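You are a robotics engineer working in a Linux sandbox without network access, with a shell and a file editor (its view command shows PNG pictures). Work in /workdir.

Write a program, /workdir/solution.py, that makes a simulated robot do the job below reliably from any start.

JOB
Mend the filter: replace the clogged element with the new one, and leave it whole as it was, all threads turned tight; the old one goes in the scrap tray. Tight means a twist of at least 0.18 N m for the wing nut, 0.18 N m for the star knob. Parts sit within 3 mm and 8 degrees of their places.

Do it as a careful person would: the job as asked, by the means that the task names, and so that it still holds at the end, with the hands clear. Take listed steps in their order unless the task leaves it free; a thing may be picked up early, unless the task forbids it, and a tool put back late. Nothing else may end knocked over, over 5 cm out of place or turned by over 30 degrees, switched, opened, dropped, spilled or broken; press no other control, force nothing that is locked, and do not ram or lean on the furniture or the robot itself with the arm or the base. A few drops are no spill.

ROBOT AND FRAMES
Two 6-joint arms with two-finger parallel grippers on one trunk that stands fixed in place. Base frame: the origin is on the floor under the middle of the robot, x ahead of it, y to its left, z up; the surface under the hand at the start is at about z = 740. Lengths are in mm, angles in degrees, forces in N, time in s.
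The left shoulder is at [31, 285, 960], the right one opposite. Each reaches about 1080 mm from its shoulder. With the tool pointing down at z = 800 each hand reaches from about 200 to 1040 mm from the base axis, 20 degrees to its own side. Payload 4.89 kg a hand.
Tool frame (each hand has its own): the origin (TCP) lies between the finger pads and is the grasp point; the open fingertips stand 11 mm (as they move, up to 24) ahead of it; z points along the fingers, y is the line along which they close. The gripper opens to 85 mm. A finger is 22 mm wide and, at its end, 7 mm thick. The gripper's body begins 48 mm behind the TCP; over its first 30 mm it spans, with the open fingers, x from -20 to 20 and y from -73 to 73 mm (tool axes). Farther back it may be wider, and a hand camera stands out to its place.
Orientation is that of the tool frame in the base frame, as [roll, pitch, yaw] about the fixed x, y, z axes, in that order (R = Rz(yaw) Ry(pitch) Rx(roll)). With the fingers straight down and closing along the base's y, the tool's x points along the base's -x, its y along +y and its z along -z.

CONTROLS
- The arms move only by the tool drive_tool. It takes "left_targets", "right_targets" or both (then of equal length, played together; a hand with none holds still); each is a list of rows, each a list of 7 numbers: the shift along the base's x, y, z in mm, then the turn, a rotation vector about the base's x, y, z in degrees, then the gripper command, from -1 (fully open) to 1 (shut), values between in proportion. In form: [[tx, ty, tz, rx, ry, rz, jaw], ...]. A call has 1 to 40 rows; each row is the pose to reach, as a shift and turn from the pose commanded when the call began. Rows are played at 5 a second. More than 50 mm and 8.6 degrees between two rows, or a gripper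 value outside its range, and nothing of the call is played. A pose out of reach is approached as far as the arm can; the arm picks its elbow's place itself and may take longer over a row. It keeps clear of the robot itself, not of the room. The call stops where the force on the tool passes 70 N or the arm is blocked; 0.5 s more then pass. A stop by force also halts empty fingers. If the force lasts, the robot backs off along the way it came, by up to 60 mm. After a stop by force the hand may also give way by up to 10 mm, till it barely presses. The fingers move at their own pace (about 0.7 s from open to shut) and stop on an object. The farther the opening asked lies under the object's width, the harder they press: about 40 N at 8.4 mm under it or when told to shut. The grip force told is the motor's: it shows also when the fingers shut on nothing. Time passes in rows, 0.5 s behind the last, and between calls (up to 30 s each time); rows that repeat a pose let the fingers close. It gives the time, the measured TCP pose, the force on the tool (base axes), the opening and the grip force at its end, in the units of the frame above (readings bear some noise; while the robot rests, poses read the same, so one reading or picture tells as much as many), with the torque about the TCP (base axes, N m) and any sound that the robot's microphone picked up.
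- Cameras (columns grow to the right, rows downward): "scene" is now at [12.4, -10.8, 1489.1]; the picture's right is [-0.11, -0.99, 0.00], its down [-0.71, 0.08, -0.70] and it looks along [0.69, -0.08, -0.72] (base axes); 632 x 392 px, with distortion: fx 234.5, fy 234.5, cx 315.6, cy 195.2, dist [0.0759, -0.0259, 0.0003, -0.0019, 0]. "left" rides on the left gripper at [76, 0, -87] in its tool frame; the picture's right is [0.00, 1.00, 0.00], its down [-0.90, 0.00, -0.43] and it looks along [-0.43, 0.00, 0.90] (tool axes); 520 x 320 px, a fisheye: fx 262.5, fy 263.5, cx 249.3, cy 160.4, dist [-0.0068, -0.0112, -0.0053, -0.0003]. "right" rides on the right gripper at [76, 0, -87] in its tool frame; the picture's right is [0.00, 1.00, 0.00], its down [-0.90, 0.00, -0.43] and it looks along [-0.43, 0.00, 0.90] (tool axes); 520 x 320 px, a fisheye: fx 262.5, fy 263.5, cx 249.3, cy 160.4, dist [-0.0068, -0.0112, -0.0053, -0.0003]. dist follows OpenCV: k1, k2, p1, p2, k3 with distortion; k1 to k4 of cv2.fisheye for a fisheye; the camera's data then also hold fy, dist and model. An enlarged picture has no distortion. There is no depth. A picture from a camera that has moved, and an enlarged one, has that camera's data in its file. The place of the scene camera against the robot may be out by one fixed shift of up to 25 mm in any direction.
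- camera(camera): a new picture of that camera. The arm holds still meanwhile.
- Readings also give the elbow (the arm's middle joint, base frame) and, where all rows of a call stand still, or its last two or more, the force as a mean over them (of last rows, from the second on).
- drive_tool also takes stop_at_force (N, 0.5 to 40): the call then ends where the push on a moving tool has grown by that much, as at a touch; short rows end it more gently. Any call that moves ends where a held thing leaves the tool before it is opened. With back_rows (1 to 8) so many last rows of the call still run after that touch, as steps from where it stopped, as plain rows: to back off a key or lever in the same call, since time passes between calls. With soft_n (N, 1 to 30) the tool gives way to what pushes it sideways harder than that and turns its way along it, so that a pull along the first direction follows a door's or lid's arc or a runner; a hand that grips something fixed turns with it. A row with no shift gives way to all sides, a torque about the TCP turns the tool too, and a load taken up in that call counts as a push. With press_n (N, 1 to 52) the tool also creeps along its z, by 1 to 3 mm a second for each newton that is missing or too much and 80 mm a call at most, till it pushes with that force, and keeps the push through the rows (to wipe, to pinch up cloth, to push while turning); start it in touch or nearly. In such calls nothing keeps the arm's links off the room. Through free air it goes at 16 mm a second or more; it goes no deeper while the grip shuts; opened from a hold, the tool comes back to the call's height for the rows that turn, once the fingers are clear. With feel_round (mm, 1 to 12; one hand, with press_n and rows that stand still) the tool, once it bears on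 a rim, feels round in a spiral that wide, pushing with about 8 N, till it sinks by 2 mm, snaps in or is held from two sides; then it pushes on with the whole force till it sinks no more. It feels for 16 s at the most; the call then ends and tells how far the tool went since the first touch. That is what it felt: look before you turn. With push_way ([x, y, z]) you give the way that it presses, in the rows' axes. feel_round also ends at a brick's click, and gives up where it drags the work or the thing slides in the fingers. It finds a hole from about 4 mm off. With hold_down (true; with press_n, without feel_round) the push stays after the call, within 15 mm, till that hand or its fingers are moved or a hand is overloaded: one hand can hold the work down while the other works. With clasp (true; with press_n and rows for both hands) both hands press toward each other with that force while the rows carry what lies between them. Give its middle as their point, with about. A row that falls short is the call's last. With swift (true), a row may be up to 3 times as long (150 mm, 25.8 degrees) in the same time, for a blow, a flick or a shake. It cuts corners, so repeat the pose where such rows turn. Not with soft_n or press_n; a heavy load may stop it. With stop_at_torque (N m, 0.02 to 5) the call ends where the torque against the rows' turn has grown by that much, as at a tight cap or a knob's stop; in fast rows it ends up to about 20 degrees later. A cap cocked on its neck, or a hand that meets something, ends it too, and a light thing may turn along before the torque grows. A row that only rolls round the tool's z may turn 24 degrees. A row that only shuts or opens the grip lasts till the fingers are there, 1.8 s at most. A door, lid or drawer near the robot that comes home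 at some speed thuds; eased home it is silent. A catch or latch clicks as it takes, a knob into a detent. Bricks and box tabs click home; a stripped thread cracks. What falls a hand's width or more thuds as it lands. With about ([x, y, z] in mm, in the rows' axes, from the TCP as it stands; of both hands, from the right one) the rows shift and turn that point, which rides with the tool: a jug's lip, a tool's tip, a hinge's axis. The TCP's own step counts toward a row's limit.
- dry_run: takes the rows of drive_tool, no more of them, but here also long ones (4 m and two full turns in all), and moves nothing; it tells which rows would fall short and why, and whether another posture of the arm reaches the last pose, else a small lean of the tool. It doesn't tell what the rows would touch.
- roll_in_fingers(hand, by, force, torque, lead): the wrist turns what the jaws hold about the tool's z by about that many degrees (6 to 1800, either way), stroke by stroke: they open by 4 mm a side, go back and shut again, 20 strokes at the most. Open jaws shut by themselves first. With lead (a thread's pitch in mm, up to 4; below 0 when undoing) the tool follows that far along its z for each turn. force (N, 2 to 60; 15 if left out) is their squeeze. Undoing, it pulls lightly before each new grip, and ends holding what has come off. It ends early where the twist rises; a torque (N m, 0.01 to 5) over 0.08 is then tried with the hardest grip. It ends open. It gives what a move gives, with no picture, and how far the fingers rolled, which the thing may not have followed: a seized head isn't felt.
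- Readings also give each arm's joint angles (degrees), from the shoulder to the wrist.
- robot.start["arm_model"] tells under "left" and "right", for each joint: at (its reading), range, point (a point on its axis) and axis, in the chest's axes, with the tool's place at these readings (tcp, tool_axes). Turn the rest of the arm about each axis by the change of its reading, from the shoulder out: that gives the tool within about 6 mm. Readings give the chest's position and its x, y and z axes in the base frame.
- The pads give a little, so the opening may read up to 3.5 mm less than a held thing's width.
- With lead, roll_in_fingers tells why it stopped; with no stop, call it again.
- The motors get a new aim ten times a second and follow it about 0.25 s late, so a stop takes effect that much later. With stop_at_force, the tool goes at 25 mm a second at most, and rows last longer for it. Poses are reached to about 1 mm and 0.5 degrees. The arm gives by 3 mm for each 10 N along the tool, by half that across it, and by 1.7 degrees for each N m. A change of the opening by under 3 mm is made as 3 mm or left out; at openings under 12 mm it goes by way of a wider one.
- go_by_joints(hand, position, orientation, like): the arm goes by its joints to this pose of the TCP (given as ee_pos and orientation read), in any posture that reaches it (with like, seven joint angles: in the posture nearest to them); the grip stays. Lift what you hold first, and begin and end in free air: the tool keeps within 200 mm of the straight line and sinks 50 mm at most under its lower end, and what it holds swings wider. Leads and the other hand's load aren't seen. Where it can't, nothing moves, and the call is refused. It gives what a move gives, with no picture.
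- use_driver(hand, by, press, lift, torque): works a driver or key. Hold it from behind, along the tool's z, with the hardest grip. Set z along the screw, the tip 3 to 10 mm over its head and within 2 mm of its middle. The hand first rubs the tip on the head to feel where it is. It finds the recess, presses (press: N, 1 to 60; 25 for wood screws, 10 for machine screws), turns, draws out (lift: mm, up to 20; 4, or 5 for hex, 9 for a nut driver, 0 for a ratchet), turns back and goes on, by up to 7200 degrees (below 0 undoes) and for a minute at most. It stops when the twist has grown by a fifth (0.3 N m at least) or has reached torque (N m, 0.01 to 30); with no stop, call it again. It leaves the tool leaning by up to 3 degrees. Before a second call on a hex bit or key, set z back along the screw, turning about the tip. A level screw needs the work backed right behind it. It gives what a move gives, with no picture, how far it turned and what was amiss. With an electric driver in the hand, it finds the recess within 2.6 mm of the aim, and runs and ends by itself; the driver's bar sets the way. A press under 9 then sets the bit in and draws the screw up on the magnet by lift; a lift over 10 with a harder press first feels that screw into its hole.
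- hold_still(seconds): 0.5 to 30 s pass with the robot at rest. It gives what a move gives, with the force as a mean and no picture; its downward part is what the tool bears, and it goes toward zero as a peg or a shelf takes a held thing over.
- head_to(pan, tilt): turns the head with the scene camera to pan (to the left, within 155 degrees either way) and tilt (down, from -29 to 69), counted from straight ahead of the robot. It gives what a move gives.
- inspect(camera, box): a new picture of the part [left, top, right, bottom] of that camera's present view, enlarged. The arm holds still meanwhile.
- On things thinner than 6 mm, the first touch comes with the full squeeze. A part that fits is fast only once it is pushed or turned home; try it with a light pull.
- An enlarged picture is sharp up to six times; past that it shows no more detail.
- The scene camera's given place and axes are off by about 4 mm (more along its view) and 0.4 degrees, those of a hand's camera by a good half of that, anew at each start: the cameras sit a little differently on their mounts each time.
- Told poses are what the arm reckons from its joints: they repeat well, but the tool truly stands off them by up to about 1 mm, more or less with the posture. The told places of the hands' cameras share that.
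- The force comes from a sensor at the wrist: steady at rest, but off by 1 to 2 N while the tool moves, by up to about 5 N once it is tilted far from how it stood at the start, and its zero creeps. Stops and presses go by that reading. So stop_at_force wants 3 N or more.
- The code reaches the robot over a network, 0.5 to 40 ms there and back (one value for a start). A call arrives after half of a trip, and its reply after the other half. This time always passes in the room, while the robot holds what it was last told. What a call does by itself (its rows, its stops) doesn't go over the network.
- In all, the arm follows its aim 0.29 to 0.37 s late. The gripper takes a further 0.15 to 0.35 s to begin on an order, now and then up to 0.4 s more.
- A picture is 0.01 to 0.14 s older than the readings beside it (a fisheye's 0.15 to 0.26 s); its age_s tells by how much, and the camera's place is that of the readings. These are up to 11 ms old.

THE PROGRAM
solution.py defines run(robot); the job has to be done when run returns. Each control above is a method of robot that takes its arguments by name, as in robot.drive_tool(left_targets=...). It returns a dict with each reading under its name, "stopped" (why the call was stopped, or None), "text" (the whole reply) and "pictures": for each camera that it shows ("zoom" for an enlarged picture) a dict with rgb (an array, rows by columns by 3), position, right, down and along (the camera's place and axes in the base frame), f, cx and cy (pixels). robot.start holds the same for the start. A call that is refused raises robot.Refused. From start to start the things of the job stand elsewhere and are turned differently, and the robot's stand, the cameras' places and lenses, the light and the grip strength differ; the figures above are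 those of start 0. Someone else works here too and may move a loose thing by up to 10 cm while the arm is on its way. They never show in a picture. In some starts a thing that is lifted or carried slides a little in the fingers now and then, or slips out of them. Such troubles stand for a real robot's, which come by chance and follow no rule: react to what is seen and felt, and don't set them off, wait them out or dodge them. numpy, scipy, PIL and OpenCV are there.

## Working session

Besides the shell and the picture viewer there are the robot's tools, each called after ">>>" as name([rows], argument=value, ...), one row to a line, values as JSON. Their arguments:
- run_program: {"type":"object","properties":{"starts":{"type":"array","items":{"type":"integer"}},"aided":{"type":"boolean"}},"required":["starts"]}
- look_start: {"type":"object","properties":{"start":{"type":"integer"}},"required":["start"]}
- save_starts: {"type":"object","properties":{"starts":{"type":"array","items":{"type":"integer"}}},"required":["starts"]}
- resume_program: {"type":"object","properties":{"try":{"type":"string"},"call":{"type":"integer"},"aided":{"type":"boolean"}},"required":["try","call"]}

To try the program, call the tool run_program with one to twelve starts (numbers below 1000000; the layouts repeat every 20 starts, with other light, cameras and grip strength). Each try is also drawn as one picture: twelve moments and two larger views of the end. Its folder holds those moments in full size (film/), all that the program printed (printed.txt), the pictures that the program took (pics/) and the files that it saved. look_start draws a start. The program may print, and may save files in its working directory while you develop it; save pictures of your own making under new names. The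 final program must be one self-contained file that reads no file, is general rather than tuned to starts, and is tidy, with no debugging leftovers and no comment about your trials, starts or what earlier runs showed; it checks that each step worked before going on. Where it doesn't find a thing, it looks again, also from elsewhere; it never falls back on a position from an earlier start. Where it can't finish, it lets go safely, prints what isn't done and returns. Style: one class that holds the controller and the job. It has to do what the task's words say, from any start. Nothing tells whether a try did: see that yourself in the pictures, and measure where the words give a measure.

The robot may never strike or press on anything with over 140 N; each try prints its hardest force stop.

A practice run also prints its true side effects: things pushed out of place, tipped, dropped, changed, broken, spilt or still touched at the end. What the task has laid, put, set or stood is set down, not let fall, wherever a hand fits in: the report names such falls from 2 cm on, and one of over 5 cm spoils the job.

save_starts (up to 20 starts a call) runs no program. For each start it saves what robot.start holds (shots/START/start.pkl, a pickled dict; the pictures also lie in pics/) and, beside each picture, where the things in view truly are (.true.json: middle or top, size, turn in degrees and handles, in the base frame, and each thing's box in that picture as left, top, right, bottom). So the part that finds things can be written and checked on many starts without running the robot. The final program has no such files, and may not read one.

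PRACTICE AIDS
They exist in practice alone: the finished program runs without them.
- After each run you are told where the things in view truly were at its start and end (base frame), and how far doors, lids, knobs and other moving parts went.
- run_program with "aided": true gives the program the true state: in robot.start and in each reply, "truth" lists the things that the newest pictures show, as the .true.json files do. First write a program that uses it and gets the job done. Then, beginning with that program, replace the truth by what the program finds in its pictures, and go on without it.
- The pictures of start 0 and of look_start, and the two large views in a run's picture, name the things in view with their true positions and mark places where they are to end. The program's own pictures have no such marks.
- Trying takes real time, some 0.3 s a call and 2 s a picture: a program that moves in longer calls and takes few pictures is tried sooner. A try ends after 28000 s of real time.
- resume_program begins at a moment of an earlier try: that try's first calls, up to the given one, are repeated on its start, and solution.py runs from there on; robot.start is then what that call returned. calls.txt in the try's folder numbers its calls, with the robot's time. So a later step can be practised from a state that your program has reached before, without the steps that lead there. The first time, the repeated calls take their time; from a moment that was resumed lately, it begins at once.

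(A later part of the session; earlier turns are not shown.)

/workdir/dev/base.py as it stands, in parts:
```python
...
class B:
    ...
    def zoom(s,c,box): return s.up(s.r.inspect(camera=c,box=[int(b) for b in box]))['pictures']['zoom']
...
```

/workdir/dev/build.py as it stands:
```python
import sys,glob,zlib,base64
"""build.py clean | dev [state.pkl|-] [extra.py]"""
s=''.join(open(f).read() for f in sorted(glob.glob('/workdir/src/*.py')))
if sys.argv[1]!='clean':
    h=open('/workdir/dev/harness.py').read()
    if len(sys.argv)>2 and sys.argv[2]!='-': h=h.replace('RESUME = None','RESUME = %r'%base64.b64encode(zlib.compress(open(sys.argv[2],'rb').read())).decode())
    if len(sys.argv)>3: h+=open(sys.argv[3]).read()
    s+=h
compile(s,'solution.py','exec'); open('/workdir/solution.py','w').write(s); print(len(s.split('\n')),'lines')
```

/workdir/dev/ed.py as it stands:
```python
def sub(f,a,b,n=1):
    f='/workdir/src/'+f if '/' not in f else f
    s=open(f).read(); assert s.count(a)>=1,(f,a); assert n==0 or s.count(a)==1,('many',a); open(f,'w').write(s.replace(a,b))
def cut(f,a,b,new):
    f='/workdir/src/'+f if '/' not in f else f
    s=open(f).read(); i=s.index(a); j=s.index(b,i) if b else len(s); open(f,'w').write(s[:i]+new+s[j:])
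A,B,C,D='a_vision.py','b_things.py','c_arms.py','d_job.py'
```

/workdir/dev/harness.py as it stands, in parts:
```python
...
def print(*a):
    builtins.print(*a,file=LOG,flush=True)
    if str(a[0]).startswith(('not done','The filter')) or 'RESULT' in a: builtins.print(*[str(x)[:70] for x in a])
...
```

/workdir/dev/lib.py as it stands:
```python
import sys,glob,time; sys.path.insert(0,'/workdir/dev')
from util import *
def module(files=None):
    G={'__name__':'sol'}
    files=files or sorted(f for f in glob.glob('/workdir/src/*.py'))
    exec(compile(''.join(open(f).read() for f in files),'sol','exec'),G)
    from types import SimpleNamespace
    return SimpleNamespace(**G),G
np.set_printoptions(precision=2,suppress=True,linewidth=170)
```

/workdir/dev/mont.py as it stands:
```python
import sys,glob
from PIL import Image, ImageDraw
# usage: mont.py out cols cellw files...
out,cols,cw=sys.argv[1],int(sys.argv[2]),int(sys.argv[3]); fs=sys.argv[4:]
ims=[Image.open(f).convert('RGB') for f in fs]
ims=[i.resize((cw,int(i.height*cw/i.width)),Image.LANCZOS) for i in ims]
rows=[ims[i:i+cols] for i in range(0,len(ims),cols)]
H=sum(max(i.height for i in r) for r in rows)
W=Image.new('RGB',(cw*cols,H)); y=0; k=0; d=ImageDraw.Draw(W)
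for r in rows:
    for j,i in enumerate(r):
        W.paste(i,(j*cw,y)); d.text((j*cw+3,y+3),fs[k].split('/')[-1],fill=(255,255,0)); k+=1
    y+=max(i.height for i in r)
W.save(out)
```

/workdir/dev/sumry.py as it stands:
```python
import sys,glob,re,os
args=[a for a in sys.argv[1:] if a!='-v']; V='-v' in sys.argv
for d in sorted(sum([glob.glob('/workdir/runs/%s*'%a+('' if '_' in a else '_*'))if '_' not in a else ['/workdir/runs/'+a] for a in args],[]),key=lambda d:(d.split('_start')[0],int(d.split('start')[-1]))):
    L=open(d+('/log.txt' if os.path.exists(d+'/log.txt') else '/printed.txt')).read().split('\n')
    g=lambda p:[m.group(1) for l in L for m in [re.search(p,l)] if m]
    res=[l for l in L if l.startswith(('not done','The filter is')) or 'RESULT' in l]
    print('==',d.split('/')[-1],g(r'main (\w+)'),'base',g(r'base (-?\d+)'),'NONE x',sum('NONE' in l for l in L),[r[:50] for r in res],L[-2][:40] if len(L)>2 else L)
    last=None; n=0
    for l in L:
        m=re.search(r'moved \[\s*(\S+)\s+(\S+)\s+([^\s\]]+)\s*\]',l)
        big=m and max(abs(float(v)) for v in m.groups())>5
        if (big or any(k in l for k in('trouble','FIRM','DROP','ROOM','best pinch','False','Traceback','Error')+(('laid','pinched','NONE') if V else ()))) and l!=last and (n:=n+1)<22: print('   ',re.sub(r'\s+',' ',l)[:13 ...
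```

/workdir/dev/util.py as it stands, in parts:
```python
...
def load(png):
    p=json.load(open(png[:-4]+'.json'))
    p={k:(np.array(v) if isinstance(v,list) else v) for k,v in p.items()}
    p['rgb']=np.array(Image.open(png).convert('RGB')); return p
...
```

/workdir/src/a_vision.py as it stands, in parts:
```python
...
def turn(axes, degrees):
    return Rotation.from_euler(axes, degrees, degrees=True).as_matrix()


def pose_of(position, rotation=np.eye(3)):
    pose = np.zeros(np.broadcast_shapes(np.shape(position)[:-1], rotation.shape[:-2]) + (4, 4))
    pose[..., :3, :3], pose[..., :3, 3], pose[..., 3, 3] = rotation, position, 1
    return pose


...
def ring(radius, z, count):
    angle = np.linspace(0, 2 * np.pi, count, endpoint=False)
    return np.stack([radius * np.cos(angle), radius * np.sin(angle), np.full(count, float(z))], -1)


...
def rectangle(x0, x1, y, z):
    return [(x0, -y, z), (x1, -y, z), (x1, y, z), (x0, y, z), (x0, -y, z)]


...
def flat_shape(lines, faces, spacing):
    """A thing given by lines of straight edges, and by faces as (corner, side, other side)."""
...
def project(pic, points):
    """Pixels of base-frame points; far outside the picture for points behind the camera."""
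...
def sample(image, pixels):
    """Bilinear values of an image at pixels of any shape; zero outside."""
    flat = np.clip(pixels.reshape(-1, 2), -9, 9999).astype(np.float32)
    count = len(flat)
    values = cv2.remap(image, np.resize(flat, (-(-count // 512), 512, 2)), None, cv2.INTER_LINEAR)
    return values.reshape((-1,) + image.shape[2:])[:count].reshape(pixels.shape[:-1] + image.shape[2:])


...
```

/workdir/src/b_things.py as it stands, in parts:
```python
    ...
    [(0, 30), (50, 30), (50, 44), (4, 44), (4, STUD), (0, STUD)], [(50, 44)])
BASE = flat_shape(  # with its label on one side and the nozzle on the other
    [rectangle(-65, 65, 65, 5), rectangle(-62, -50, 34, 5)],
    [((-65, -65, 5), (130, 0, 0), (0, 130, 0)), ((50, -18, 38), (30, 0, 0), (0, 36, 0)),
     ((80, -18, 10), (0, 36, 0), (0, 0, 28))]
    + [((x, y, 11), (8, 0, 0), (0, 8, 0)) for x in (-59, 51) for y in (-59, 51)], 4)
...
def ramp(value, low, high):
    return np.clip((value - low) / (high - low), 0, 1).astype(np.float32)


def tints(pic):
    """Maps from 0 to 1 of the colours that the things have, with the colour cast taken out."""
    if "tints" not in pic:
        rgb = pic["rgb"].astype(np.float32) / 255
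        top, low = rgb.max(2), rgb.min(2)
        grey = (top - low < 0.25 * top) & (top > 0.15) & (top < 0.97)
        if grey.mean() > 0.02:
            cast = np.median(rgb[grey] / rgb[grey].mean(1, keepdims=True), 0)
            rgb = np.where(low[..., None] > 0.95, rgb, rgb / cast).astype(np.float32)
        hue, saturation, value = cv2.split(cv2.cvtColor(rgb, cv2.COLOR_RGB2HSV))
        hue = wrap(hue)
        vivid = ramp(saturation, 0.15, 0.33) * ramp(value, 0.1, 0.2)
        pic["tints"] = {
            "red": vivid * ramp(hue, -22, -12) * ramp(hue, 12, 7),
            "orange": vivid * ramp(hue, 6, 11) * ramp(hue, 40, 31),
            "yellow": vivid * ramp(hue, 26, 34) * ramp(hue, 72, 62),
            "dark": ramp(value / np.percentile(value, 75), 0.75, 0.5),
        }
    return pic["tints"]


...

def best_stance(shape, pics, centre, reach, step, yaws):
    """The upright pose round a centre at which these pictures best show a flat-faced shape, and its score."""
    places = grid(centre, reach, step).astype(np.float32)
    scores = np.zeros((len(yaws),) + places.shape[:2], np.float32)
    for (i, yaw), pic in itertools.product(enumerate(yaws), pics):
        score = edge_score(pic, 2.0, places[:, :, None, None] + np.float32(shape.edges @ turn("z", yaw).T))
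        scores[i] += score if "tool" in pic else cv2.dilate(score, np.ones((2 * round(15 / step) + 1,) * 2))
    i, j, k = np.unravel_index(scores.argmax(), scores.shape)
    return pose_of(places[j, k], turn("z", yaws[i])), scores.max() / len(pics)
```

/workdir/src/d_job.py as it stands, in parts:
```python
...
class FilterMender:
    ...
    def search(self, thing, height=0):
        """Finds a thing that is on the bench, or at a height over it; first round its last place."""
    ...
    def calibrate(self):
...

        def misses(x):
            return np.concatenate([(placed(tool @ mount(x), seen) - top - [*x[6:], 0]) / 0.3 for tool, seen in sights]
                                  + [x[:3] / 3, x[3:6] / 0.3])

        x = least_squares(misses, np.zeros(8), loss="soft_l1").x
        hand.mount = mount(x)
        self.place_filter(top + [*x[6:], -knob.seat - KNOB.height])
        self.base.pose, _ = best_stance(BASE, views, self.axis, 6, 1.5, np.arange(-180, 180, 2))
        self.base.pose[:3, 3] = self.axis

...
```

>>> run_program(starts=[7,11,13,16,17,5,6,8,10,15,18,19], aided=true)

```text
start 7: the program crashed; ended at 54 s after 37 calls; force stops 0; side effects: none; picture: runs/043_start7/film.png
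truly, at the start (base frame, mm): new element middle [609.0, -360.0, 772.0], turned -112.0 degrees; filter hood middle [670.0, -130.0, 843.0], turned -90.0 degrees; star knob middle [670.0, -130.0, 919.0], turned -90.0 degrees; scrap top [750.0, 230.0, 744.0], turned -90.0 degrees; scrap tray middle [750.0, 230.0, 755.0], turned -90.0 degrees
truly, at the end (base frame, mm): new element middle [609.0, -360.0, 772.0], turned -112.0 degrees; filter hood middle [670.0, -130.0, 843.0], turned -90.0 degrees; star knob middle [670.0, -130.0, 919.0], turned -90.0 degrees; scrap top [750.0, 230.0, 744.0], turned -90.0 degrees; leaflet middle [946.0, -253.0, 873.0], turned -96.0 degrees
Traceback (most recent call last):
  File "solution.py", line 1408, in run
    else: m.run()
          ~~~~~^^
  File "solution.py", line 1272, in run
    while steps and self.persist(*steps[0][1:]):
                    ~~~~~~~~~~~~^^^^^^^^^^^^^^^
  File "solution.py", line 1390, in persist
    try: return FilterMender.persist(s, action, *args)
                ~~~~~~~~~~~~~~~~~~~~^^^^^^^^^^^^^^^^^^
  File "solution.py", line 1254, in persist
    action(*parts)
    ~~~~~~^^^^^^^^
  File "solution.py", line 1379, in calibrate
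    P('  axis', s.axis, 'base', round(heading(s.base.pose)), 'mount', placed(m,e)-e, Rotation.from_matrix(m[:3,:3]).as_rotvec(degrees=True))
    ~^^^^^^^^^^^^^^^^^^^^^^^^^^^^^^^^^^^^^^^^^^^^^^^^^^^^^^^^^^^^^^^^^^^^^^^^^^^^^^^^^^^^^^^^^^^^^^^^^^^^^^^^^^^^^^^^^^^^^^^^^^^^^^^^^^^^^^^
  File "solution.py", line 1311, in P
    def P(*a): print(f'[{PX.n} {PX.t:.0f}]', *a)
               ~~~~~^^^^^^^^^^^^^^^^^^^^^^^^^^^^
  File "solution.py", line 1310, in print
    if str(a[0]).startswith(('not done','The filter')) or 'RESULT' in a: builtins.print(*[str(x)[:70] for x in a])
                                                          ^^^^^^^^^^^^^
ValueError: The truth value of an array with more than one element is ambiguous. Use a.any() or a.all()

start 11: the program crashed; ended at 52 s after 37 calls; force stops 0; side effects: none; picture: runs/043_start11/film.png
truly, at the start (base frame, mm): new element middle [549.0, -233.0, 772.0], turned -99.0 degrees; filter hood middle [620.0, 20.0, 843.0], turned -90.0 degrees; star knob middle [620.0, 20.0, 919.0], turned -90.0 degrees; scrap top [700.0, 380.0, 744.0], turned -90.0 degrees; scrap tray middle [700.0, 380.0, 755.0], turned -90.0 degrees; leaflet middle [859.0, -250.0, 873.0], turned -83.0 degrees
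truly, at the end (base frame, mm): new element middle [549.0, -233.0, 772.0], turned -99.0 degrees; filter hood middle [620.0, 20.0, 843.0], turned -90.0 degrees; star knob middle [620.0, 20.0, 919.0], turned -90.0 degrees; scrap top [700.0, 380.0, 744.0], turned -90.0 degrees; leaflet middle [859.0, -250.0, 873.0], turned -83.0 degrees
Traceback (most recent call last):
  File "solution.py", line 1408, in run
    else: m.run()
          ~~~~~^^
  File "solution.py", line 1272, in run
    while steps and self.persist(*steps[0][1:]):
                    ~~~~~~~~~~~~^^^^^^^^^^^^^^^
  File "solution.py", line 1390, in persist
    try: return FilterMender.persist(s, action, *args)
                ~~~~~~~~~~~~~~~~~~~~^^^^^^^^^^^^^^^^^^
  File "solution.py", line 1254, in persist
    action(*parts)
    ~~~~~~^^^^^^^^
  File "solution.py", line 1379, in calibrate
    P('  axis', s.axis, 'base', round(heading(s.base.pose)), 'mount', placed(m,e)-e, Rotation.from_matrix(m[:3,:3]).as_rotvec(degrees=True))
    ~^^^^^^^^^^^^^^^^^^^^^^^^^^^^^^^^^^^^^^^^^^^^^^^^^^^^^^^^^^^^^^^^^^^^^^^^^^^^^^^^^^^^^^^^^^^^^^^^^^^^^^^^^^^^^^^^^^^^^^^^^^^^^^^^^^^^^^^
  File "solution.py", line 1311, in P
    def P(*a): print(f'[{PX.n} {PX.t:.0f}]', *a)
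               ~~~~~^^^^^^^^^^^^^^^^^^^^^^^^^^^^
  File "solution.py", line 1310, in print
    if str(a[0]).startswith(('not done','The filter')) or 'RESULT' in a: builtins.print(*[str(x)[:70] for x in a])
                                                          ^^^^^^^^^^^^^
ValueError: The truth value of an array with more than one element is ambiguous. Use a.any() or a.all()

start 13: the program crashed; ended at 50 s after 40 calls; force stops 0; side effects: none; picture: runs/043_start13/film.png
truly, at the start (base frame, mm): new element middle [821.0, -87.0, 772.0], turned 157.0 degrees; filter hood middle [720.0, 20.0, 843.0], turned -90.0 degrees; star knob middle [720.0, 20.0, 919.0], turned -90.0 degrees; scrap top [800.0, 380.0, 744.0], turned -90.0 degrees
truly, at the end (base frame, mm): new element middle [821.0, -87.0, 772.0], turned 157.0 degrees; filter hood middle [720.0, 20.0, 843.0], turned -90.0 degrees; star knob middle [720.0, 20.0, 919.0], turned -90.0 degrees; scrap top [800.0, 380.0, 744.0], turned -90.0 degrees; leaflet middle [989.0, -149.0, 873.0], turned -86.0 degrees
Traceback (most recent call last):
  File "solution.py", line 1408, in run
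    else: m.run()
          ~~~~~^^
  File "solution.py", line 1272, in run
    while steps and self.persist(*steps[0][1:]):
                    ~~~~~~~~~~~~^^^^^^^^^^^^^^^
  File "solution.py", line 1390, in persist
    try: return FilterMender.persist(s, action, *args)
                ~~~~~~~~~~~~~~~~~~~~^^^^^^^^^^^^^^^^^^
  File "solution.py", line 1254, in persist
    action(*parts)
    ~~~~~~^^^^^^^^
  File "solution.py", line 1379, in calibrate
    P('  axis', s.axis, 'base', round(heading(s.base.pose)), 'mount', placed(m,e)-e, Rotation.from_matrix(m[:3,:3]).as_rotvec(degrees=True))
    ~^^^^^^^^^^^^^^^^^^^^^^^^^^^^^^^^^^^^^^^^^^^^^^^^^^^^^^^^^^^^^^^^^^^^^^^^^^^^^^^^^^^^^^^^^^^^^^^^^^^^^^^^^^^^^^^^^^^^^^^^^^^^^^^^^^^^^^^
  File "solution.py", line 1311, in P
    def P(*a): print(f'[{PX.n} {PX.t:.0f}]', *a)
               ~~~~~^^^^^^^^^^^^^^^^^^^^^^^^^^^^
  File "solution.py", line 1310, in print
    if str(a[0]).startswith(('not done','The filter')) or 'RESULT' in a: builtins.print(*[str(x)[:70] for x in a])
                                                          ^^^^^^^^^^^^^
ValueError: The truth value of an array with more than one element is ambiguous. Use a.any() or a.all()

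start 16: the program crashed; ended at 49 s after 37 calls; force stops 0; side effects: none; picture: runs/043_start16/film.png
truly, at the start (base frame, mm): new element middle [749.0, -325.0, 772.0], turned -105.0 degrees; filter hood middle [620.0, 20.0, 843.0], turned -90.0 degrees; star knob middle [620.0, 20.0, 919.0], turned -90.0 degrees; scrap top [700.0, 380.0, 744.0], turned -90.0 degrees
truly, at the end (base frame, mm): new element middle [749.0, -325.0, 772.0], turned -105.0 degrees; filter hood middle [620.0, 20.0, 843.0], turned -90.0 degrees; star knob middle [620.0, 20.0, 919.0], turned -90.0 degrees; scrap top [700.0, 380.0, 744.0], turned -90.0 degrees
Traceback (most recent call last):
  File "solution.py", line 1408, in run
    else: m.run()
          ~~~~~^^
  File "solution.py", line 1272, in run
    while steps and self.persist(*steps[0][1:]):
                    ~~~~~~~~~~~~^^^^^^^^^^^^^^^
  File "solution.py", line 1390, in persist
    try: return FilterMender.persist(s, action, *args)
                ~~~~~~~~~~~~~~~~~~~~^^^^^^^^^^^^^^^^^^
  File "solution.py", line 1254, in persist
    action(*parts)
    ~~~~~~^^^^^^^^
  File "solution.py", line 1379, in calibrate
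    P('  axis', s.axis, 'base', round(heading(s.base.pose)), 'mount', placed(m,e)-e, Rotation.from_matrix(m[:3,:3]).as_rotvec(degrees=True))
    ~^^^^^^^^^^^^^^^^^^^^^^^^^^^^^^^^^^^^^^^^^^^^^^^^^^^^^^^^^^^^^^^^^^^^^^^^^^^^^^^^^^^^^^^^^^^^^^^^^^^^^^^^^^^^^^^^^^^^^^^^^^^^^^^^^^^^^^^
  File "solution.py", line 1311, in P
    def P(*a): print(f'[{PX.n} {PX.t:.0f}]', *a)
               ~~~~~^^^^^^^^^^^^^^^^^^^^^^^^^^^^
  File "solution.py", line 1310, in print
    if str(a[0]).startswith(('not done','The filter')) or 'RESULT' in a: builtins.print(*[str(x)[:70] for x in a])
                                                          ^^^^^^^^^^^^^
ValueError: The truth value of an array with more than one element is ambiguous. Use a.any() or a.all()

start 17: the program crashed; ended at 67 s after 48 calls; force stops 0; side effects: none; picture: runs/043_start17/film.png
truly, at the start (base frame, mm): new element middle [729.0, -375.0, 772.0], turned -63.0 degrees; filter hood middle [720.0, -80.0, 843.0], turned -90.0 degrees; star knob middle [720.0, -80.0, 919.0], turned -90.0 degrees; scrap top [800.0, 280.0, 744.0], turned -90.0 degrees
truly, at the end (base frame, mm): new element middle [729.0, -375.0, 772.0], turned -63.0 degrees; filter hood middle [720.0, -80.0, 843.0], turned -90.0 degrees; star knob middle [720.0, -80.0, 919.0], turned -90.0 degrees; scrap top [800.0, 280.0, 744.0], turned -90.0 degrees; leaflet middle [934.0, -180.0, 873.0], turned -85.0 degrees
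Traceback (most recent call last):
  File "solution.py", line 1408, in run
    else: m.run()
          ~~~~~^^
  File "solution.py", line 1272, in run
    while steps and self.persist(*steps[0][1:]):
                    ~~~~~~~~~~~~^^^^^^^^^^^^^^^
  File "solution.py", line 1390, in persist
    try: return FilterMender.persist(s, action, *args)
                ~~~~~~~~~~~~~~~~~~~~^^^^^^^^^^^^^^^^^^
  File "solution.py", line 1254, in persist
    action(*parts)
    ~~~~~~^^^^^^^^
  File "solution.py", line 1379, in calibrate
    P('  axis', s.axis, 'base', round(heading(s.base.pose)), 'mount', placed(m,e)-e, Rotation.from_matrix(m[:3,:3]).as_rotvec(degrees=True))
    ~^^^^^^^^^^^^^^^^^^^^^^^^^^^^^^^^^^^^^^^^^^^^^^^^^^^^^^^^^^^^^^^^^^^^^^^^^^^^^^^^^^^^^^^^^^^^^^^^^^^^^^^^^^^^^^^^^^^^^^^^^^^^^^^^^^^^^^^
  File "solution.py", line 1311, in P
    def P(*a): print(f'[{PX.n} {PX.t:.0f}]', *a)
               ~~~~~^^^^^^^^^^^^^^^^^^^^^^^^^^^^
  File "solution.py", line 1310, in print
    if str(a[0]).startswith(('not done','The filter')) or 'RESULT' in a: builtins.print(*[str(x)[:70] for x in a])
                                                          ^^^^^^^^^^^^^
ValueError: The truth value of an array with more than one element is ambiguous. Use a.any() or a.all()

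start 5: the program crashed; ended at 51 s after 37 calls; force stops 0; side effects: none; picture: runs/043_start5/film.png
truly, at the start (base frame, mm): new element middle [627.0, -263.0, 772.0], turned -169.0 degrees; filter hood middle [670.0, 20.0, 843.0], turned -90.0 degrees; star knob middle [670.0, 20.0, 919.0], turned -90.0 degrees; scrap top [750.0, 380.0, 744.0], turned -90.0 degrees
truly, at the end (base frame, mm): new element middle [627.0, -263.0, 772.0], turned -169.0 degrees; filter hood middle [670.0, 20.0, 843.0], turned -90.0 degrees; star knob middle [670.0, 20.0, 919.0], turned -90.0 degrees; scrap top [750.0, 380.0, 744.0], turned -90.0 degrees; leaflet middle [948.0, -98.0, 873.0], turned -92.0 degrees
Traceback (most recent call last):
  File "solution.py", line 1408, in run
    else: m.run()
          ~~~~~^^
  File "solution.py", line 1272, in run
    while steps and self.persist(*steps[0][1:]):
                    ~~~~~~~~~~~~^^^^^^^^^^^^^^^
  File "solution.py", line 1390, in persist
    try: return FilterMender.persist(s, action, *args)
                ~~~~~~~~~~~~~~~~~~~~^^^^^^^^^^^^^^^^^^
  File "solution.py", line 1254, in persist
    action(*parts)
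    ~~~~~~^^^^^^^^
  File "solution.py", line 1379, in calibrate
    P('  axis', s.axis, 'base', round(heading(s.base.pose)), 'mount', placed(m,e)-e, Rotation.from_matrix(m[:3,:3]).as_rotvec(degrees=True))
    ~^^^^^^^^^^^^^^^^^^^^^^^^^^^^^^^^^^^^^^^^^^^^^^^^^^^^^^^^^^^^^^^^^^^^^^^^^^^^^^^^^^^^^^^^^^^^^^^^^^^^^^^^^^^^^^^^^^^^^^^^^^^^^^^^^^^^^^^
  File "solution.py", line 1311, in P
    def P(*a): print(f'[{PX.n} {PX.t:.0f}]', *a)
               ~~~~~^^^^^^^^^^^^^^^^^^^^^^^^^^^^
  File "solution.py", line 1310, in print
    if str(a[0]).startswith(('not done','The filter')) or 'RESULT' in a: builtins.print(*[str(x)[:70] for x in a])
                                                          ^^^^^^^^^^^^^
ValueError: The truth value of an array with more than one element is ambiguous. Use a.any() or a.all()

start 6: the program crashed; ended at 50 s after 37 calls; force stops 0; side effects: none; picture: runs/043_start6/film.png
truly, at the start (base frame, mm): new element middle [727.0, -138.0, 772.0], turned -59.0 degrees; filter hood middle [670.0, 20.0, 843.0], turned -90.0 degrees; star knob middle [670.0, 20.0, 919.0], turned -90.0 degrees; scrap top [750.0, 380.0, 744.0], turned -90.0 degrees; scrap tray middle [750.0, 380.0, 755.0], turned -90.0 degrees
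truly, at the end (base frame, mm): new element middle [727.0, -138.0, 772.0], turned -59.0 degrees; filter hood middle [670.0, 20.0, 843.0], turned -90.0 degrees; star knob middle [670.0, 20.0, 919.0], turned -90.0 degrees; scrap top [750.0, 380.0, 744.0], turned -90.0 degrees; leaflet middle [960.0, -178.0, 873.0], turned -77.0 degrees; scrap tray middle [750.0, 380.0, 755.0], turned -90.0 degrees
Traceback (most recent call last):
  File "solution.py", line 1408, in run
    else: m.run()
          ~~~~~^^
  File "solution.py", line 1272, in run
    while steps and self.persist(*steps[0][1:]):
                    ~~~~~~~~~~~~^^^^^^^^^^^^^^^
  File "solution.py", line 1390, in persist
    try: return FilterMender.persist(s, action, *args)
                ~~~~~~~~~~~~~~~~~~~~^^^^^^^^^^^^^^^^^^
  File "solution.py", line 1254, in persist
    action(*parts)
    ~~~~~~^^^^^^^^
  File "solution.py", line 1379, in calibrate
    P('  axis', s.axis, 'base', round(heading(s.base.pose)), 'mount', placed(m,e)-e, Rotation.from_matrix(m[:3,:3]).as_rotvec(degrees=True))
    ~^^^^^^^^^^^^^^^^^^^^^^^^^^^^^^^^^^^^^^^^^^^^^^^^^^^^^^^^^^^^^^^^^^^^^^^^^^^^^^^^^^^^^^^^^^^^^^^^^^^^^^^^^^^^^^^^^^^^^^^^^^^^^^^^^^^^^^^
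  File "solution.py", line 1311, in P
    def P(*a): print(f'[{PX.n} {PX.t:.0f}]', *a)
               ~~~~~^^^^^^^^^^^^^^^^^^^^^^^^^^^^
  File "solution.py", line 1310, in print
    if str(a[0]).startswith(('not done','The filter')) or 'RESULT' in a: builtins.print(*[str(x)[:70] for x in a])
                                                          ^^^^^^^^^^^^^
ValueError: The truth value of an array with more than one element is ambiguous. Use a.any() or a.all()

start 8: the program crashed; ended at 51 s after 37 calls; force stops 0; side effects: none; picture: runs/043_start8/film.png
truly, at the start (base frame, mm): new element middle [585.0, -451.0, 772.0], turned 20.0 degrees; filter hood middle [620.0, -130.0, 843.0], turned -90.0 degrees; star knob middle [620.0, -130.0, 919.0], turned -90.0 degrees; scrap top [700.0, 230.0, 744.0], turned -90.0 degrees; scrap tray middle [700.0, 230.0, 755.0], turned -90.0 degrees
truly, at the end (base frame, mm): new element middle [585.0, -451.0, 772.0], turned 20.0 degrees; filter hood middle [620.0, -130.0, 843.0], turned -90.0 degrees; star knob middle [620.0, -130.0, 919.0], turned -90.0 degrees; scrap top [700.0, 230.0, 744.0], turned -90.0 degrees; leaflet middle [900.0, -254.0, 873.0], turned -103.0 degrees
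Traceback (most recent call last):
  File "solution.py", line 1408, in run
    else: m.run()
          ~~~~~^^
  File "solution.py", line 1272, in run
    while steps and self.persist(*steps[0][1:]):
                    ~~~~~~~~~~~~^^^^^^^^^^^^^^^
  File "solution.py", line 1390, in persist
    try: return FilterMender.persist(s, action, *args)
                ~~~~~~~~~~~~~~~~~~~~^^^^^^^^^^^^^^^^^^
  File "solution.py", line 1254, in persist
    action(*parts)
    ~~~~~~^^^^^^^^
  File "solution.py", line 1379, in calibrate
    P('  axis', s.axis, 'base', round(heading(s.base.pose)), 'mount', placed(m,e)-e, Rotation.from_matrix(m[:3,:3]).as_rotvec(degrees=True))
    ~^^^^^^^^^^^^^^^^^^^^^^^^^^^^^^^^^^^^^^^^^^^^^^^^^^^^^^^^^^^^^^^^^^^^^^^^^^^^^^^^^^^^^^^^^^^^^^^^^^^^^^^^^^^^^^^^^^^^^^^^^^^^^^^^^^^^^^^
  File "solution.py", line 1311, in P
    def P(*a): print(f'[{PX.n} {PX.t:.0f}]', *a)
               ~~~~~^^^^^^^^^^^^^^^^^^^^^^^^^^^^
  File "solution.py", line 1310, in print
    if str(a[0]).startswith(('not done','The filter')) or 'RESULT' in a: builtins.print(*[str(x)[:70] for x in a])
                                                          ^^^^^^^^^^^^^
ValueError: The truth value of an array with more than one element is ambiguous. Use a.any() or a.all()

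start 10: the program crashed; ended at 52 s after 37 calls; force stops 0; side effects: none; picture: runs/043_start10/film.png
truly, at the start (base frame, mm): new element middle [678.0, -368.0, 772.0], turned -105.0 degrees; filter hood middle [620.0, 20.0, 843.0], turned -90.0 degrees; star knob middle [620.0, 20.0, 919.0], turned -90.0 degrees; scrap top [700.0, 380.0, 744.0], turned -90.0 degrees
truly, at the end (base frame, mm): new element middle [678.0, -368.0, 772.0], turned -105.0 degrees; filter hood middle [620.0, 20.0, 843.0], turned -90.0 degrees; star knob middle [620.0, 20.0, 919.0], turned -90.0 degrees; scrap top [700.0, 380.0, 744.0], turned -90.0 degrees; leaflet middle [950.0, -152.0, 873.0], turned -90.0 degrees
Traceback (most recent call last):
  File "solution.py", line 1408, in run
    else: m.run()
          ~~~~~^^
  File "solution.py", line 1272, in run
    while steps and self.persist(*steps[0][1:]):
                    ~~~~~~~~~~~~^^^^^^^^^^^^^^^
  File "solution.py", line 1390, in persist
    try: return FilterMender.persist(s, action, *args)
                ~~~~~~~~~~~~~~~~~~~~^^^^^^^^^^^^^^^^^^
  File "solution.py", line 1254, in persist
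    action(*parts)
    ~~~~~~^^^^^^^^
  File "solution.py", line 1379, in calibrate
    P('  axis', s.axis, 'base', round(heading(s.base.pose)), 'mount', placed(m,e)-e, Rotation.from_matrix(m[:3,:3]).as_rotvec(degrees=True))
    ~^^^^^^^^^^^^^^^^^^^^^^^^^^^^^^^^^^^^^^^^^^^^^^^^^^^^^^^^^^^^^^^^^^^^^^^^^^^^^^^^^^^^^^^^^^^^^^^^^^^^^^^^^^^^^^^^^^^^^^^^^^^^^^^^^^^^^^^
  File "solution.py", line 1311, in P
    def P(*a): print(f'[{PX.n} {PX.t:.0f}]', *a)
               ~~~~~^^^^^^^^^^^^^^^^^^^^^^^^^^^^
  File "solution.py", line 1310, in print
    if str(a[0]).startswith(('not done','The filter')) or 'RESULT' in a: builtins.print(*[str(x)[:70] for x in a])
                                                          ^^^^^^^^^^^^^
ValueError: The truth value of an array with more than one element is ambiguous. Use a.any() or a.all()

start 15: the program crashed; ended at 51 s after 40 calls; force stops 0; side effects: none; picture: runs/043_start15/film.png
truly, at the start (base frame, mm): new element middle [640.0, -257.0, 772.0], turned 60.0 degrees; filter hood middle [620.0, -130.0, 843.0], turned -90.0 degrees; star knob middle [620.0, -130.0, 919.0], turned -90.0 degrees; scrap top [700.0, 230.0, 744.0], turned -90.0 degrees; leaflet middle [815.0, -346.0, 873.0], turned -92.0 degrees
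truly, at the end (base frame, mm): new element middle [640.0, -257.0, 772.0], turned 60.0 degrees; filter hood middle [620.0, -130.0, 843.0], turned -90.0 degrees; star knob middle [620.0, -130.0, 919.0], turned -90.0 degrees; scrap top [700.0, 230.0, 744.0], turned -90.0 degrees; leaflet middle [815.0, -346.0, 873.0], turned -92.0 degrees
Traceback (most recent call last):
  File "solution.py", line 1408, in run
    else: m.run()
          ~~~~~^^
  File "solution.py", line 1272, in run
    while steps and self.persist(*steps[0][1:]):
                    ~~~~~~~~~~~~^^^^^^^^^^^^^^^
  File "solution.py", line 1390, in persist
    try: return FilterMender.persist(s, action, *args)
                ~~~~~~~~~~~~~~~~~~~~^^^^^^^^^^^^^^^^^^
  File "solution.py", line 1254, in persist
    action(*parts)
    ~~~~~~^^^^^^^^
  File "solution.py", line 1379, in calibrate
    P('  axis', s.axis, 'base', round(heading(s.base.pose)), 'mount', placed(m,e)-e, Rotation.from_matrix(m[:3,:3]).as_rotvec(degrees=True))
    ~^^^^^^^^^^^^^^^^^^^^^^^^^^^^^^^^^^^^^^^^^^^^^^^^^^^^^^^^^^^^^^^^^^^^^^^^^^^^^^^^^^^^^^^^^^^^^^^^^^^^^^^^^^^^^^^^^^^^^^^^^^^^^^^^^^^^^^^
  File "solution.py", line 1311, in P
    def P(*a): print(f'[{PX.n} {PX.t:.0f}]', *a)
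               ~~~~~^^^^^^^^^^^^^^^^^^^^^^^^^^^^
  File "solution.py", line 1310, in print
    if str(a[0]).startswith(('not done','The filter')) or 'RESULT' in a: builtins.print(*[str(x)[:70] for x in a])
                                                          ^^^^^^^^^^^^^
ValueError: The truth value of an array with more than one element is ambiguous. Use a.any() or a.all()

start 18: the program crashed; ended at 64 s after 45 calls; force stops 0; side effects: none; picture: runs/043_start18/film.png
truly, at the start (base frame, mm): new element middle [835.0, 291.0, 772.0], turned 57.0 degrees; filter hood middle [830.0, 80.0, 843.0], turned 90.0 degrees; star knob middle [830.0, 80.0, 919.0], turned 90.0 degrees; scrap top [750.0, -280.0, 744.0], turned 90.0 degrees; leaflet middle [567.0, 328.0, 873.0], turned 80.0 degrees
truly, at the end (base frame, mm): new element middle [835.0, 291.0, 772.0], turned 57.0 degrees; filter hood middle [830.0, 80.0, 843.0], turned 90.0 degrees; star knob middle [830.0, 80.0, 919.0], turned 90.0 degrees; scrap top [750.0, -280.0, 744.0], turned 90.0 degrees; leaflet middle [567.0, 328.0, 873.0], turned 80.0 degrees
Traceback (most recent call last):
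  File "solution.py", line 1408, in run
    else: m.run()
          ~~~~~^^
  File "solution.py", line 1272, in run
    while steps and self.persist(*steps[0][1:]):
                    ~~~~~~~~~~~~^^^^^^^^^^^^^^^
  File "solution.py", line 1390, in persist
    try: return FilterMender.persist(s, action, *args)
                ~~~~~~~~~~~~~~~~~~~~^^^^^^^^^^^^^^^^^^
  File "solution.py", line 1254, in persist
    action(*parts)
    ~~~~~~^^^^^^^^
  File "solution.py", line 1379, in calibrate
    P('  axis', s.axis, 'base', round(heading(s.base.pose)), 'mount', placed(m,e)-e, Rotation.from_matrix(m[:3,:3]).as_rotvec(degrees=True))
    ~^^^^^^^^^^^^^^^^^^^^^^^^^^^^^^^^^^^^^^^^^^^^^^^^^^^^^^^^^^^^^^^^^^^^^^^^^^^^^^^^^^^^^^^^^^^^^^^^^^^^^^^^^^^^^^^^^^^^^^^^^^^^^^^^^^^^^^^
  File "solution.py", line 1311, in P
    def P(*a): print(f'[{PX.n} {PX.t:.0f}]', *a)
               ~~~~~^^^^^^^^^^^^^^^^^^^^^^^^^^^^
  File "solution.py", line 1310, in print
    if str(a[0]).startswith(('not done','The filter')) or 'RESULT' in a: builtins.print(*[str(x)[:70] for x in a])
                                                          ^^^^^^^^^^^^^
ValueError: The truth value of an array with more than one element is ambiguous. Use a.any() or a.all()

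start 19: the program crashed; ended at 52 s after 39 calls; force stops 0; side effects: none; picture: runs/043_start19/film.png
truly, at the start (base frame, mm): new element middle [654.0, -371.0, 772.0], turned 24.0 degrees; filter hood middle [670.0, 20.0, 843.0], turned -90.0 degrees; star knob middle [670.0, 20.0, 919.0], turned -90.0 degrees; scrap top [750.0, 380.0, 744.0], turned -90.0 degrees
truly, at the end (base frame, mm): new element middle [654.0, -371.0, 772.0], turned 24.0 degrees; filter hood middle [670.0, 20.0, 843.0], turned -90.0 degrees; star knob middle [670.0, 20.0, 919.0], turned -90.0 degrees; scrap top [750.0, 380.0, 744.0], turned -90.0 degrees; leaflet middle [933.0, -296.0, 873.0], turned -101.0 degrees
Traceback (most recent call last):
  File "solution.py", line 1408, in run
    else: m.run()
          ~~~~~^^
  File "solution.py", line 1272, in run
    while steps and self.persist(*steps[0][1:]):
                    ~~~~~~~~~~~~^^^^^^^^^^^^^^^
  File "solution.py", line 1390, in persist
    try: return FilterMender.persist(s, action, *args)
                ~~~~~~~~~~~~~~~~~~~~^^^^^^^^^^^^^^^^^^
  File "solution.py", line 1254, in persist
    action(*parts)
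    ~~~~~~^^^^^^^^
  File "solution.py", line 1379, in calibrate
    P('  axis', s.axis, 'base', round(heading(s.base.pose)), 'mount', placed(m,e)-e, Rotation.from_matrix(m[:3,:3]).as_rotvec(degrees=True))
    ~^^^^^^^^^^^^^^^^^^^^^^^^^^^^^^^^^^^^^^^^^^^^^^^^^^^^^^^^^^^^^^^^^^^^^^^^^^^^^^^^^^^^^^^^^^^^^^^^^^^^^^^^^^^^^^^^^^^^^^^^^^^^^^^^^^^^^^^
  File "solution.py", line 1311, in P
    def P(*a): print(f'[{PX.n} {PX.t:.0f}]', *a)
               ~~~~~^^^^^^^^^^^^^^^^^^^^^^^^^^^^
  File "solution.py", line 1310, in print
    if str(a[0]).startswith(('not done','The filter')) or 'RESULT' in a: builtins.print(*[str(x)[:70] for x in a])
                                                          ^^^^^^^^^^^^^
ValueError: The truth value of an array with more than one element is ambiguous. Use a.any() or a.all()
```

```bash
cd /workdir; python3 dev/sumry.py 043 | head -120
```

```text
== 043_start5 ['right'] base ['90'] NONE x 0 [] [37 51]   axis [671.26  19.85 740.  ] ba
== 043_start6 ['right'] base ['0'] NONE x 0 [] [37 50]   axis [669.99  21.27 740.4 ] ba
== 043_start7 ['right'] base ['-2'] NONE x 0 [] [37 54]   axis [ 669.17 -128.42  739.9 ]
== 043_start8 ['right'] base ['0'] NONE x 0 [] [37 51]   axis [ 618.94 -130.1   739.8 ]
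== 043_start10 ['right'] base ['90'] NONE x 0 [] [37 52]   axis [619.77  21.36 738.6 ] ba
== 043_start11 ['right'] base ['0'] NONE x 0 [] [37 52]   axis [619.04  19.72 739.7 ] ba
== 043_start13 ['right'] base ['90'] NONE x 3 [] [40 50]   axis [718.4   19.59 739.7 ] ba
== 043_start15 ['right'] base ['0'] NONE x 3 [] [40 51]   axis [ 620.36 -131.77  739.9 ]
== 043_start16 ['right'] base ['0'] NONE x 0 [] [37 49]   axis [619.57  20.25 740.6 ] ba
== 043_start17 ['right'] base ['90'] NONE x 5 [] [48 67]   axis [719.93 -77.77 739.7 ] ba
== 043_start18 ['left'] base ['-180'] NONE x 4 [] [45 64]   axis [830.11  79.73 739.9 ] ba
== 043_start19 ['right'] base ['88'] NONE x 2 [] [39 52]   axis [671.03  19.91 740.1 ] ba
```

```bash
cd /workdir && python3 - <<'EOF'
import sys; sys.path.insert(0,'dev')
from ed import *
sub('/workdir/dev/harness.py',"or 'RESULT' in a:","or 'RESULT' in map(str,a):")
EOF
ls runs/043_start5/pics | tr '\n' ' ' | head -c 1500; cat dev/util.py | head -30
```

```text
000_left.json 000_left.png 000_right.json 000_right.png 000_scene.json 000_scene.png 001_right.json 001_right.png 002_zoom.json 002_zoom.png 003_left.json 003_left.png 004_zoom.json 004_zoom.png 006_zoom.json 006_zoom.png 012_zoom.json 012_zoom.png 022_zoom.json 022_zoom.png 023_zoom.json 023_zoom.png 027_zoom.json 027_zoom.png 028_zoom.json 028_zoom.png 031_zoom.json 031_zoom.png 035_zoom.json 035_zoom.png 039_zoom.json 039_zoom.png 042_zoom.json 042_zoom.png 043_zoom.json 043_zoom.png import json,pickle,glob,numpy as np,cv2
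from PIL import Image
LEAF={0:(887,-346,-102),1:(907,-286,-84),2:(1031,-122,-96),3:(938,-148,-87),4:(489,287,94),5:(948,-98,-92),6:(960,-178,-77),7:(946,-253,-96),8:(900,-254,-103),9:(542,291,92),10:(950,-152,-90),11:(859,-250,-83),12:(590,587,83),14:(523,209,85),15:(815,-346,-92),18:(567,328,80)}
def start(s): return pickle.load(open(f'/workdir/shots/{s}/start.pkl','rb'))
def truth(s):
    th={}
    for f in glob.glob(f'/workdir/shots/{s}/pics/*.true.json'):
        for t in json.load(open(f))['things']: th[t['name']]=t
    return th
def load(png):
    p=json.load(open(png[:-4]+'.json'))
    p={k:(np.array(v) if isinstance(v,list) else v) for k,v in p.items()}
    p['rgb']=np.array(Image.open(png).convert('RGB')); return p
def sheet(ims,cols,out,w=None):
    if w: ims=[cv2.resize(i,(w,int(i.shape[0]*w/i.shape[1])),interpolation=cv2.INTER_AREA) for i in ims]
    H=max(i.shape[0] for i in ims); W=max(i.shape[1] for i in ims); rows=-(-len(ims)//cols)
    S=np.zeros((H*rows,W*cols,3),np.uint8)
    for k,i in enumerate(ims): S[H*(k//cols):H*(k//cols)+i.shape[0],W*(k%cols):W*(k%cols)+i.shape[1]]=i
    Image.fromarray(S).save(out)
```

```bash
cd /workdir && python3 dev/mont.py /tmp/m.png 3 400 runs/043_start5/pics/0{22,27,42}_zoom.png runs/043_start18/pics/$(ls runs/043_start18/pics | grep zoom.png | tail -9 | sed -n '1p') runs/043_start18/pics/$(ls runs/043_start18/pics | grep zoom.png | tail -9 | sed -n '3p') runs/043_start18/pics/$(ls runs/043_start18/pics | grep zoom.png | tail -9 | sed -n '8p')
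```

```text
(no output)
```

View /tmp/m.png

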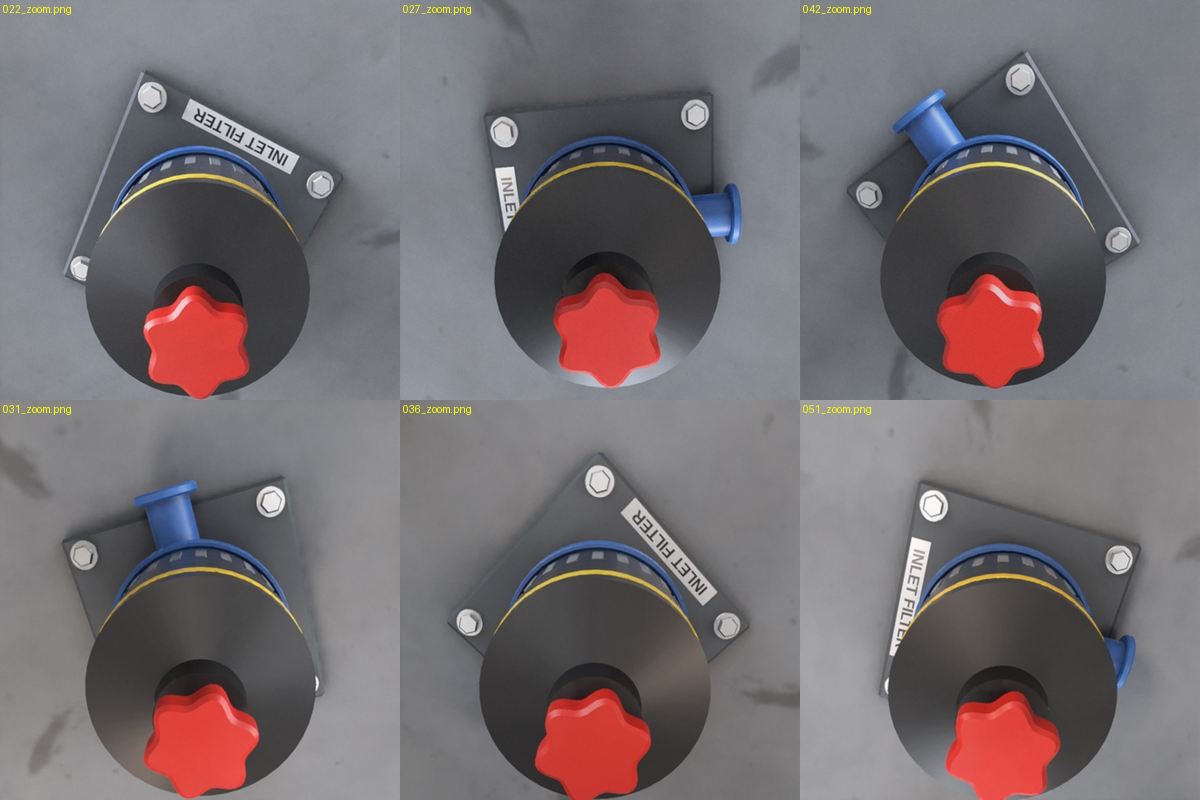

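```bash
cd /workdir && python3 - <<'EOF'
import sys; sys.path.insert(0,'dev')
from ed import *
sub(B,'''            "dark": ramp(''','''            "blue": vivid * ramp(hue, -165, -155) * ramp(hue, -120, -130) * ramp(saturation, 0.3, 0.4),
            "dark": ramp(''')
cut(B,'BASE = flat_shape(','    [((-65, -65, 5)','''BASE = flat_shape(  # with its four bolts, and the blue nozzle on its x side
    [rectangle(-65, 65, 65, 5)],
''')
sub(B,'''def best_stance(''','''def nozzle_heading(pics, axis):
    around = ring(70, 24, 120)
    x, y, _ = sum(sample(tints(pic)["blue"], project(pic, axis + around)) for pic in pics) @ around
    return math.degrees(math.atan2(y, x))


def best_stance(''')
cut(D,'        self.base.pose, _ = best_stance(BASE','\n    # ----','''        self.base.pose = pose_of(self.axis, turn("z", nozzle_heading(views, self.axis)))
''')
EOF
cat > /tmp/t.py <<'EOF'
import sys; sys.path.insert(0,'/workdir/dev')
from lib import *
import re
S,G=module()
for d in sorted(glob.glob('/workdir/runs/043_*')):
    z=sorted(glob.glob(d+'/pics/*zoom.png'))[-9:]
    ax=np.array([float(v) for v in re.search(r'axis \[([^\]]*)\]',open(d+'/log.txt').read()).group(1).split()])
    print(d[-7:],round(S.nozzle_heading([load(z[i]) for i in(0,2,7)],ax)),end='; ')
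EOF
python3 /tmp/t.py; python3 dev/build.py dev
```

```text
start10 2; start11 3; start13 0; start15 1; start16 0; start17 1; start18 -177; start19 1; _start5 2; _start6 -1; _start7 0; _start8 0; 1416 lines
```

>>> run_program(starts=[7], aided=true)

```text
start 7: the program ran to its end; ended at 1110 s after 652 calls; force stops 0; side effects: none; picture: runs/044_start7/film.png
truly, at the start (base frame, mm): new element middle [609.0, -360.0, 772.0], turned -112.0 degrees; filter hood middle [670.0, -130.0, 843.0], turned -90.0 degrees; star knob middle [670.0, -130.0, 919.0], turned -90.0 degrees; scrap top [750.0, 230.0, 744.0], turned -90.0 degrees; scrap tray middle [750.0, 230.0, 755.0], turned -90.0 degrees
truly, at the end (base frame, mm): filter hood middle [670.0, -130.0, 843.0], turned -83.0 degrees; star knob middle [670.0, -130.0, 919.0], turned -15.0 degrees; clogged element middle [751.0, 229.0, 776.0], turned 150.0 degrees; scrap top [750.0, 230.0, 744.0], turned -90.0 degrees
The filter is mended.
```

```bash
cd /workdir; python3 dev/sumry.py 044 | head -40
```

```text
== 044_start7 ['right'] base ['0'] NONE x 10 ['The filter is mended.'] [652 1110] END
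    [135 203] grip hood [0.71, 0.77] True moved [0.79 0.72 5.62] tilt 0.1 foot [491.66 20.16 884.11] err [-0.2 1.16 -0.89] tilt 0
    trouble: stopped in row 7 (right hand): the held thing left the tool; the commanded pose is now the measured one
    [388 595] FIRM 53.0
    [535 875] FIRM 21.1
```

```bash
cd /workdir && ls -l --time-style=full-iso runs/044_start7/ | head; grep -n -B4 -A4 -E "FIRM|trouble" runs/044_start7/log.txt | cut -c1-190
```

```text
total 2232
-rw-r--r-- 1 agent agent   13718 1970-01-01 00:00:00.000000000 +0000 calls.txt
drwxr-xr-x 2 agent agent    4096 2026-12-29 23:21:13.137282276 +0000 film
-rw-r--r-- 1 agent agent 1691755 1970-01-01 00:00:00.000000000 +0000 film.png
-rw-r--r-- 1 agent agent  341255 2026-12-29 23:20:26.049284391 +0000 fits.pkl
-rw-r--r-- 1 agent agent   14249 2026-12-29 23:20:26.053284391 +0000 log.txt
drwxr-xr-x 2 agent agent   12288 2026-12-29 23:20:12.395739143 +0000 pics
-rw-r--r-- 1 agent agent      22 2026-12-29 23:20:26.053284391 +0000 printed.txt
-rw-r--r-- 1 agent agent   74116 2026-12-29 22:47:47.667467409 +0000 solution.py
-rw-r--r-- 1 agent agent    4727 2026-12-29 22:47:48.456892939 +0000 state_0.pkl
72-[343 503]   match r retaining plate [0.74] [ 500.47 -127.97  739.9 ] -0 t0 err [-0.53  2.03  0.4 ] tilt 0
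73-[348 512]   match r retaining plate [0.68] [ 499.9  -129.13  739.9 ] -0 t0 err [-1.1   0.87  0.4 ] tilt 0
74-[350 514]   grasp r retaining plate [ 500.47 -127.97  774.9    45.      0.  ] z 774.9 yaw 45 F [-0.6  1.   1.4] Tz 0.0 w 21.6 g 44.9
75-[352 516]    STOP stopped in row 7 (right hand): the held thing left the tool; the commanded pose is now the measured one
76:trouble: stopped in row 7 (right hand): the held thing left the tool; the commanded pose is now the measured one
77-[358 520]   match r star knob [0.65, 0.65] [640.77  39.62 739.94] -0 t0 err [ 0.77  2.56 -0.06] tilt 0 dyaw 1
78-[360 520]   match l hood [0.41, 0.33] NONE [477.17  87.58 739.9 ] 
79-[361 520]   match l hood [0.81, 0.39] [491.21  21.78 739.9 ] -0 t0 err [-2.79  2.78 -0.1 ] tilt 0
80-[362 520]   match r wing nut [0.69, 0.69] [ 728.07 -287.87  739.98] 155 t1 err [-2.02  2.09 -0.02] tilt 0 dyaw 0
--
86-[372 567]   match r retaining plate [0.79, 0.8] [ 506.63 -137.97  740.66] -4 t1 err [-0.29  1.91  1.16] tilt 0
87-[377 580]   match r retaining plate [0.74] [ 505.03 -138.37  740.66] -0 t0 err [-1.97  1.63  1.16] tilt 0
88-[379 582]   grasp r retaining plate [ 506.63 -137.97  775.66   -4.39    0.  ] z 775.1 yaw -4 F [-1.   0.2  1.7] Tz 0.0 w 21.6 g 44.5
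89-[384 588]   grip retaining plate [0.57, 0.59] True moved [ 0.    2.11 -1.41] tilt 0.0 foot [ 668.89 -125.77  934.97] err [-2.11  1.23  2.47] tilt 0
90:[388 595]   FIRM 53.0
91-[390 598]   touch True +2.0 z 873.9 yaw -4 F [-0.5  0.3  2. ] Tz -0.01 w 21.6 g 45.2
92-[391 598]   grip retaining plate [0.62, 0.63] True moved [-0.    0.16  0.54] tilt 0.0 foot [ 669.2  -128.51  840.33] err [-1.8   1.49  0.83] tilt 0
93-[396 603]   match r retaining plate [0.65] [ 671.32 -128.37  837.56] -0 t0 err [ 0.32  1.63 -0.94] tilt 0
94-done: fit the retaining plate
--
115-[517 844]   match r hood [0.71, 0.71] [495.85  20.55 740.76] -1 t1 err [0.64 1.52 0.75] tilt 0
116-[522 854]   match r hood [0.67] [492.45  19.91 740.76] -0 t0 err [-1.55  0.91  0.76] tilt 0
117-[524 856]   grasp r hood [495.85  20.55 876.26  -1.24   0.  ] z 876.6 yaw -1 F [-1.   0.6  2. ] Tz 0.03 w 33.9 g 45.1
118-[529 863]   grip hood [0.68, 0.64] True moved [-0.    2.81  0.23] tilt 0.0 foot [ 669.61 -125.29  933.34] err [-1.39  1.71  0.34] tilt 0
119:[535 875]   FIRM 21.1
120-[537 877]   touch True +2.9 z 919.0 yaw -1 F [-0.8  0.2  3.1] Tz 0.05 w 33.9 g 44.8
121-[538 877]   grip hood [0.67, 0.54] True moved [-0.   -0.43  2.72] tilt 0.3 foot [ 668.49 -129.34  780.21] err [-1.51  0.99  0.21] tilt 0
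122-[543 882]   match r hood [0.72] [ 670.14 -128.31  778.91] -0 t0 err [ 0.14  1.69 -1.09] tilt 0
123-done: fit the hood
```

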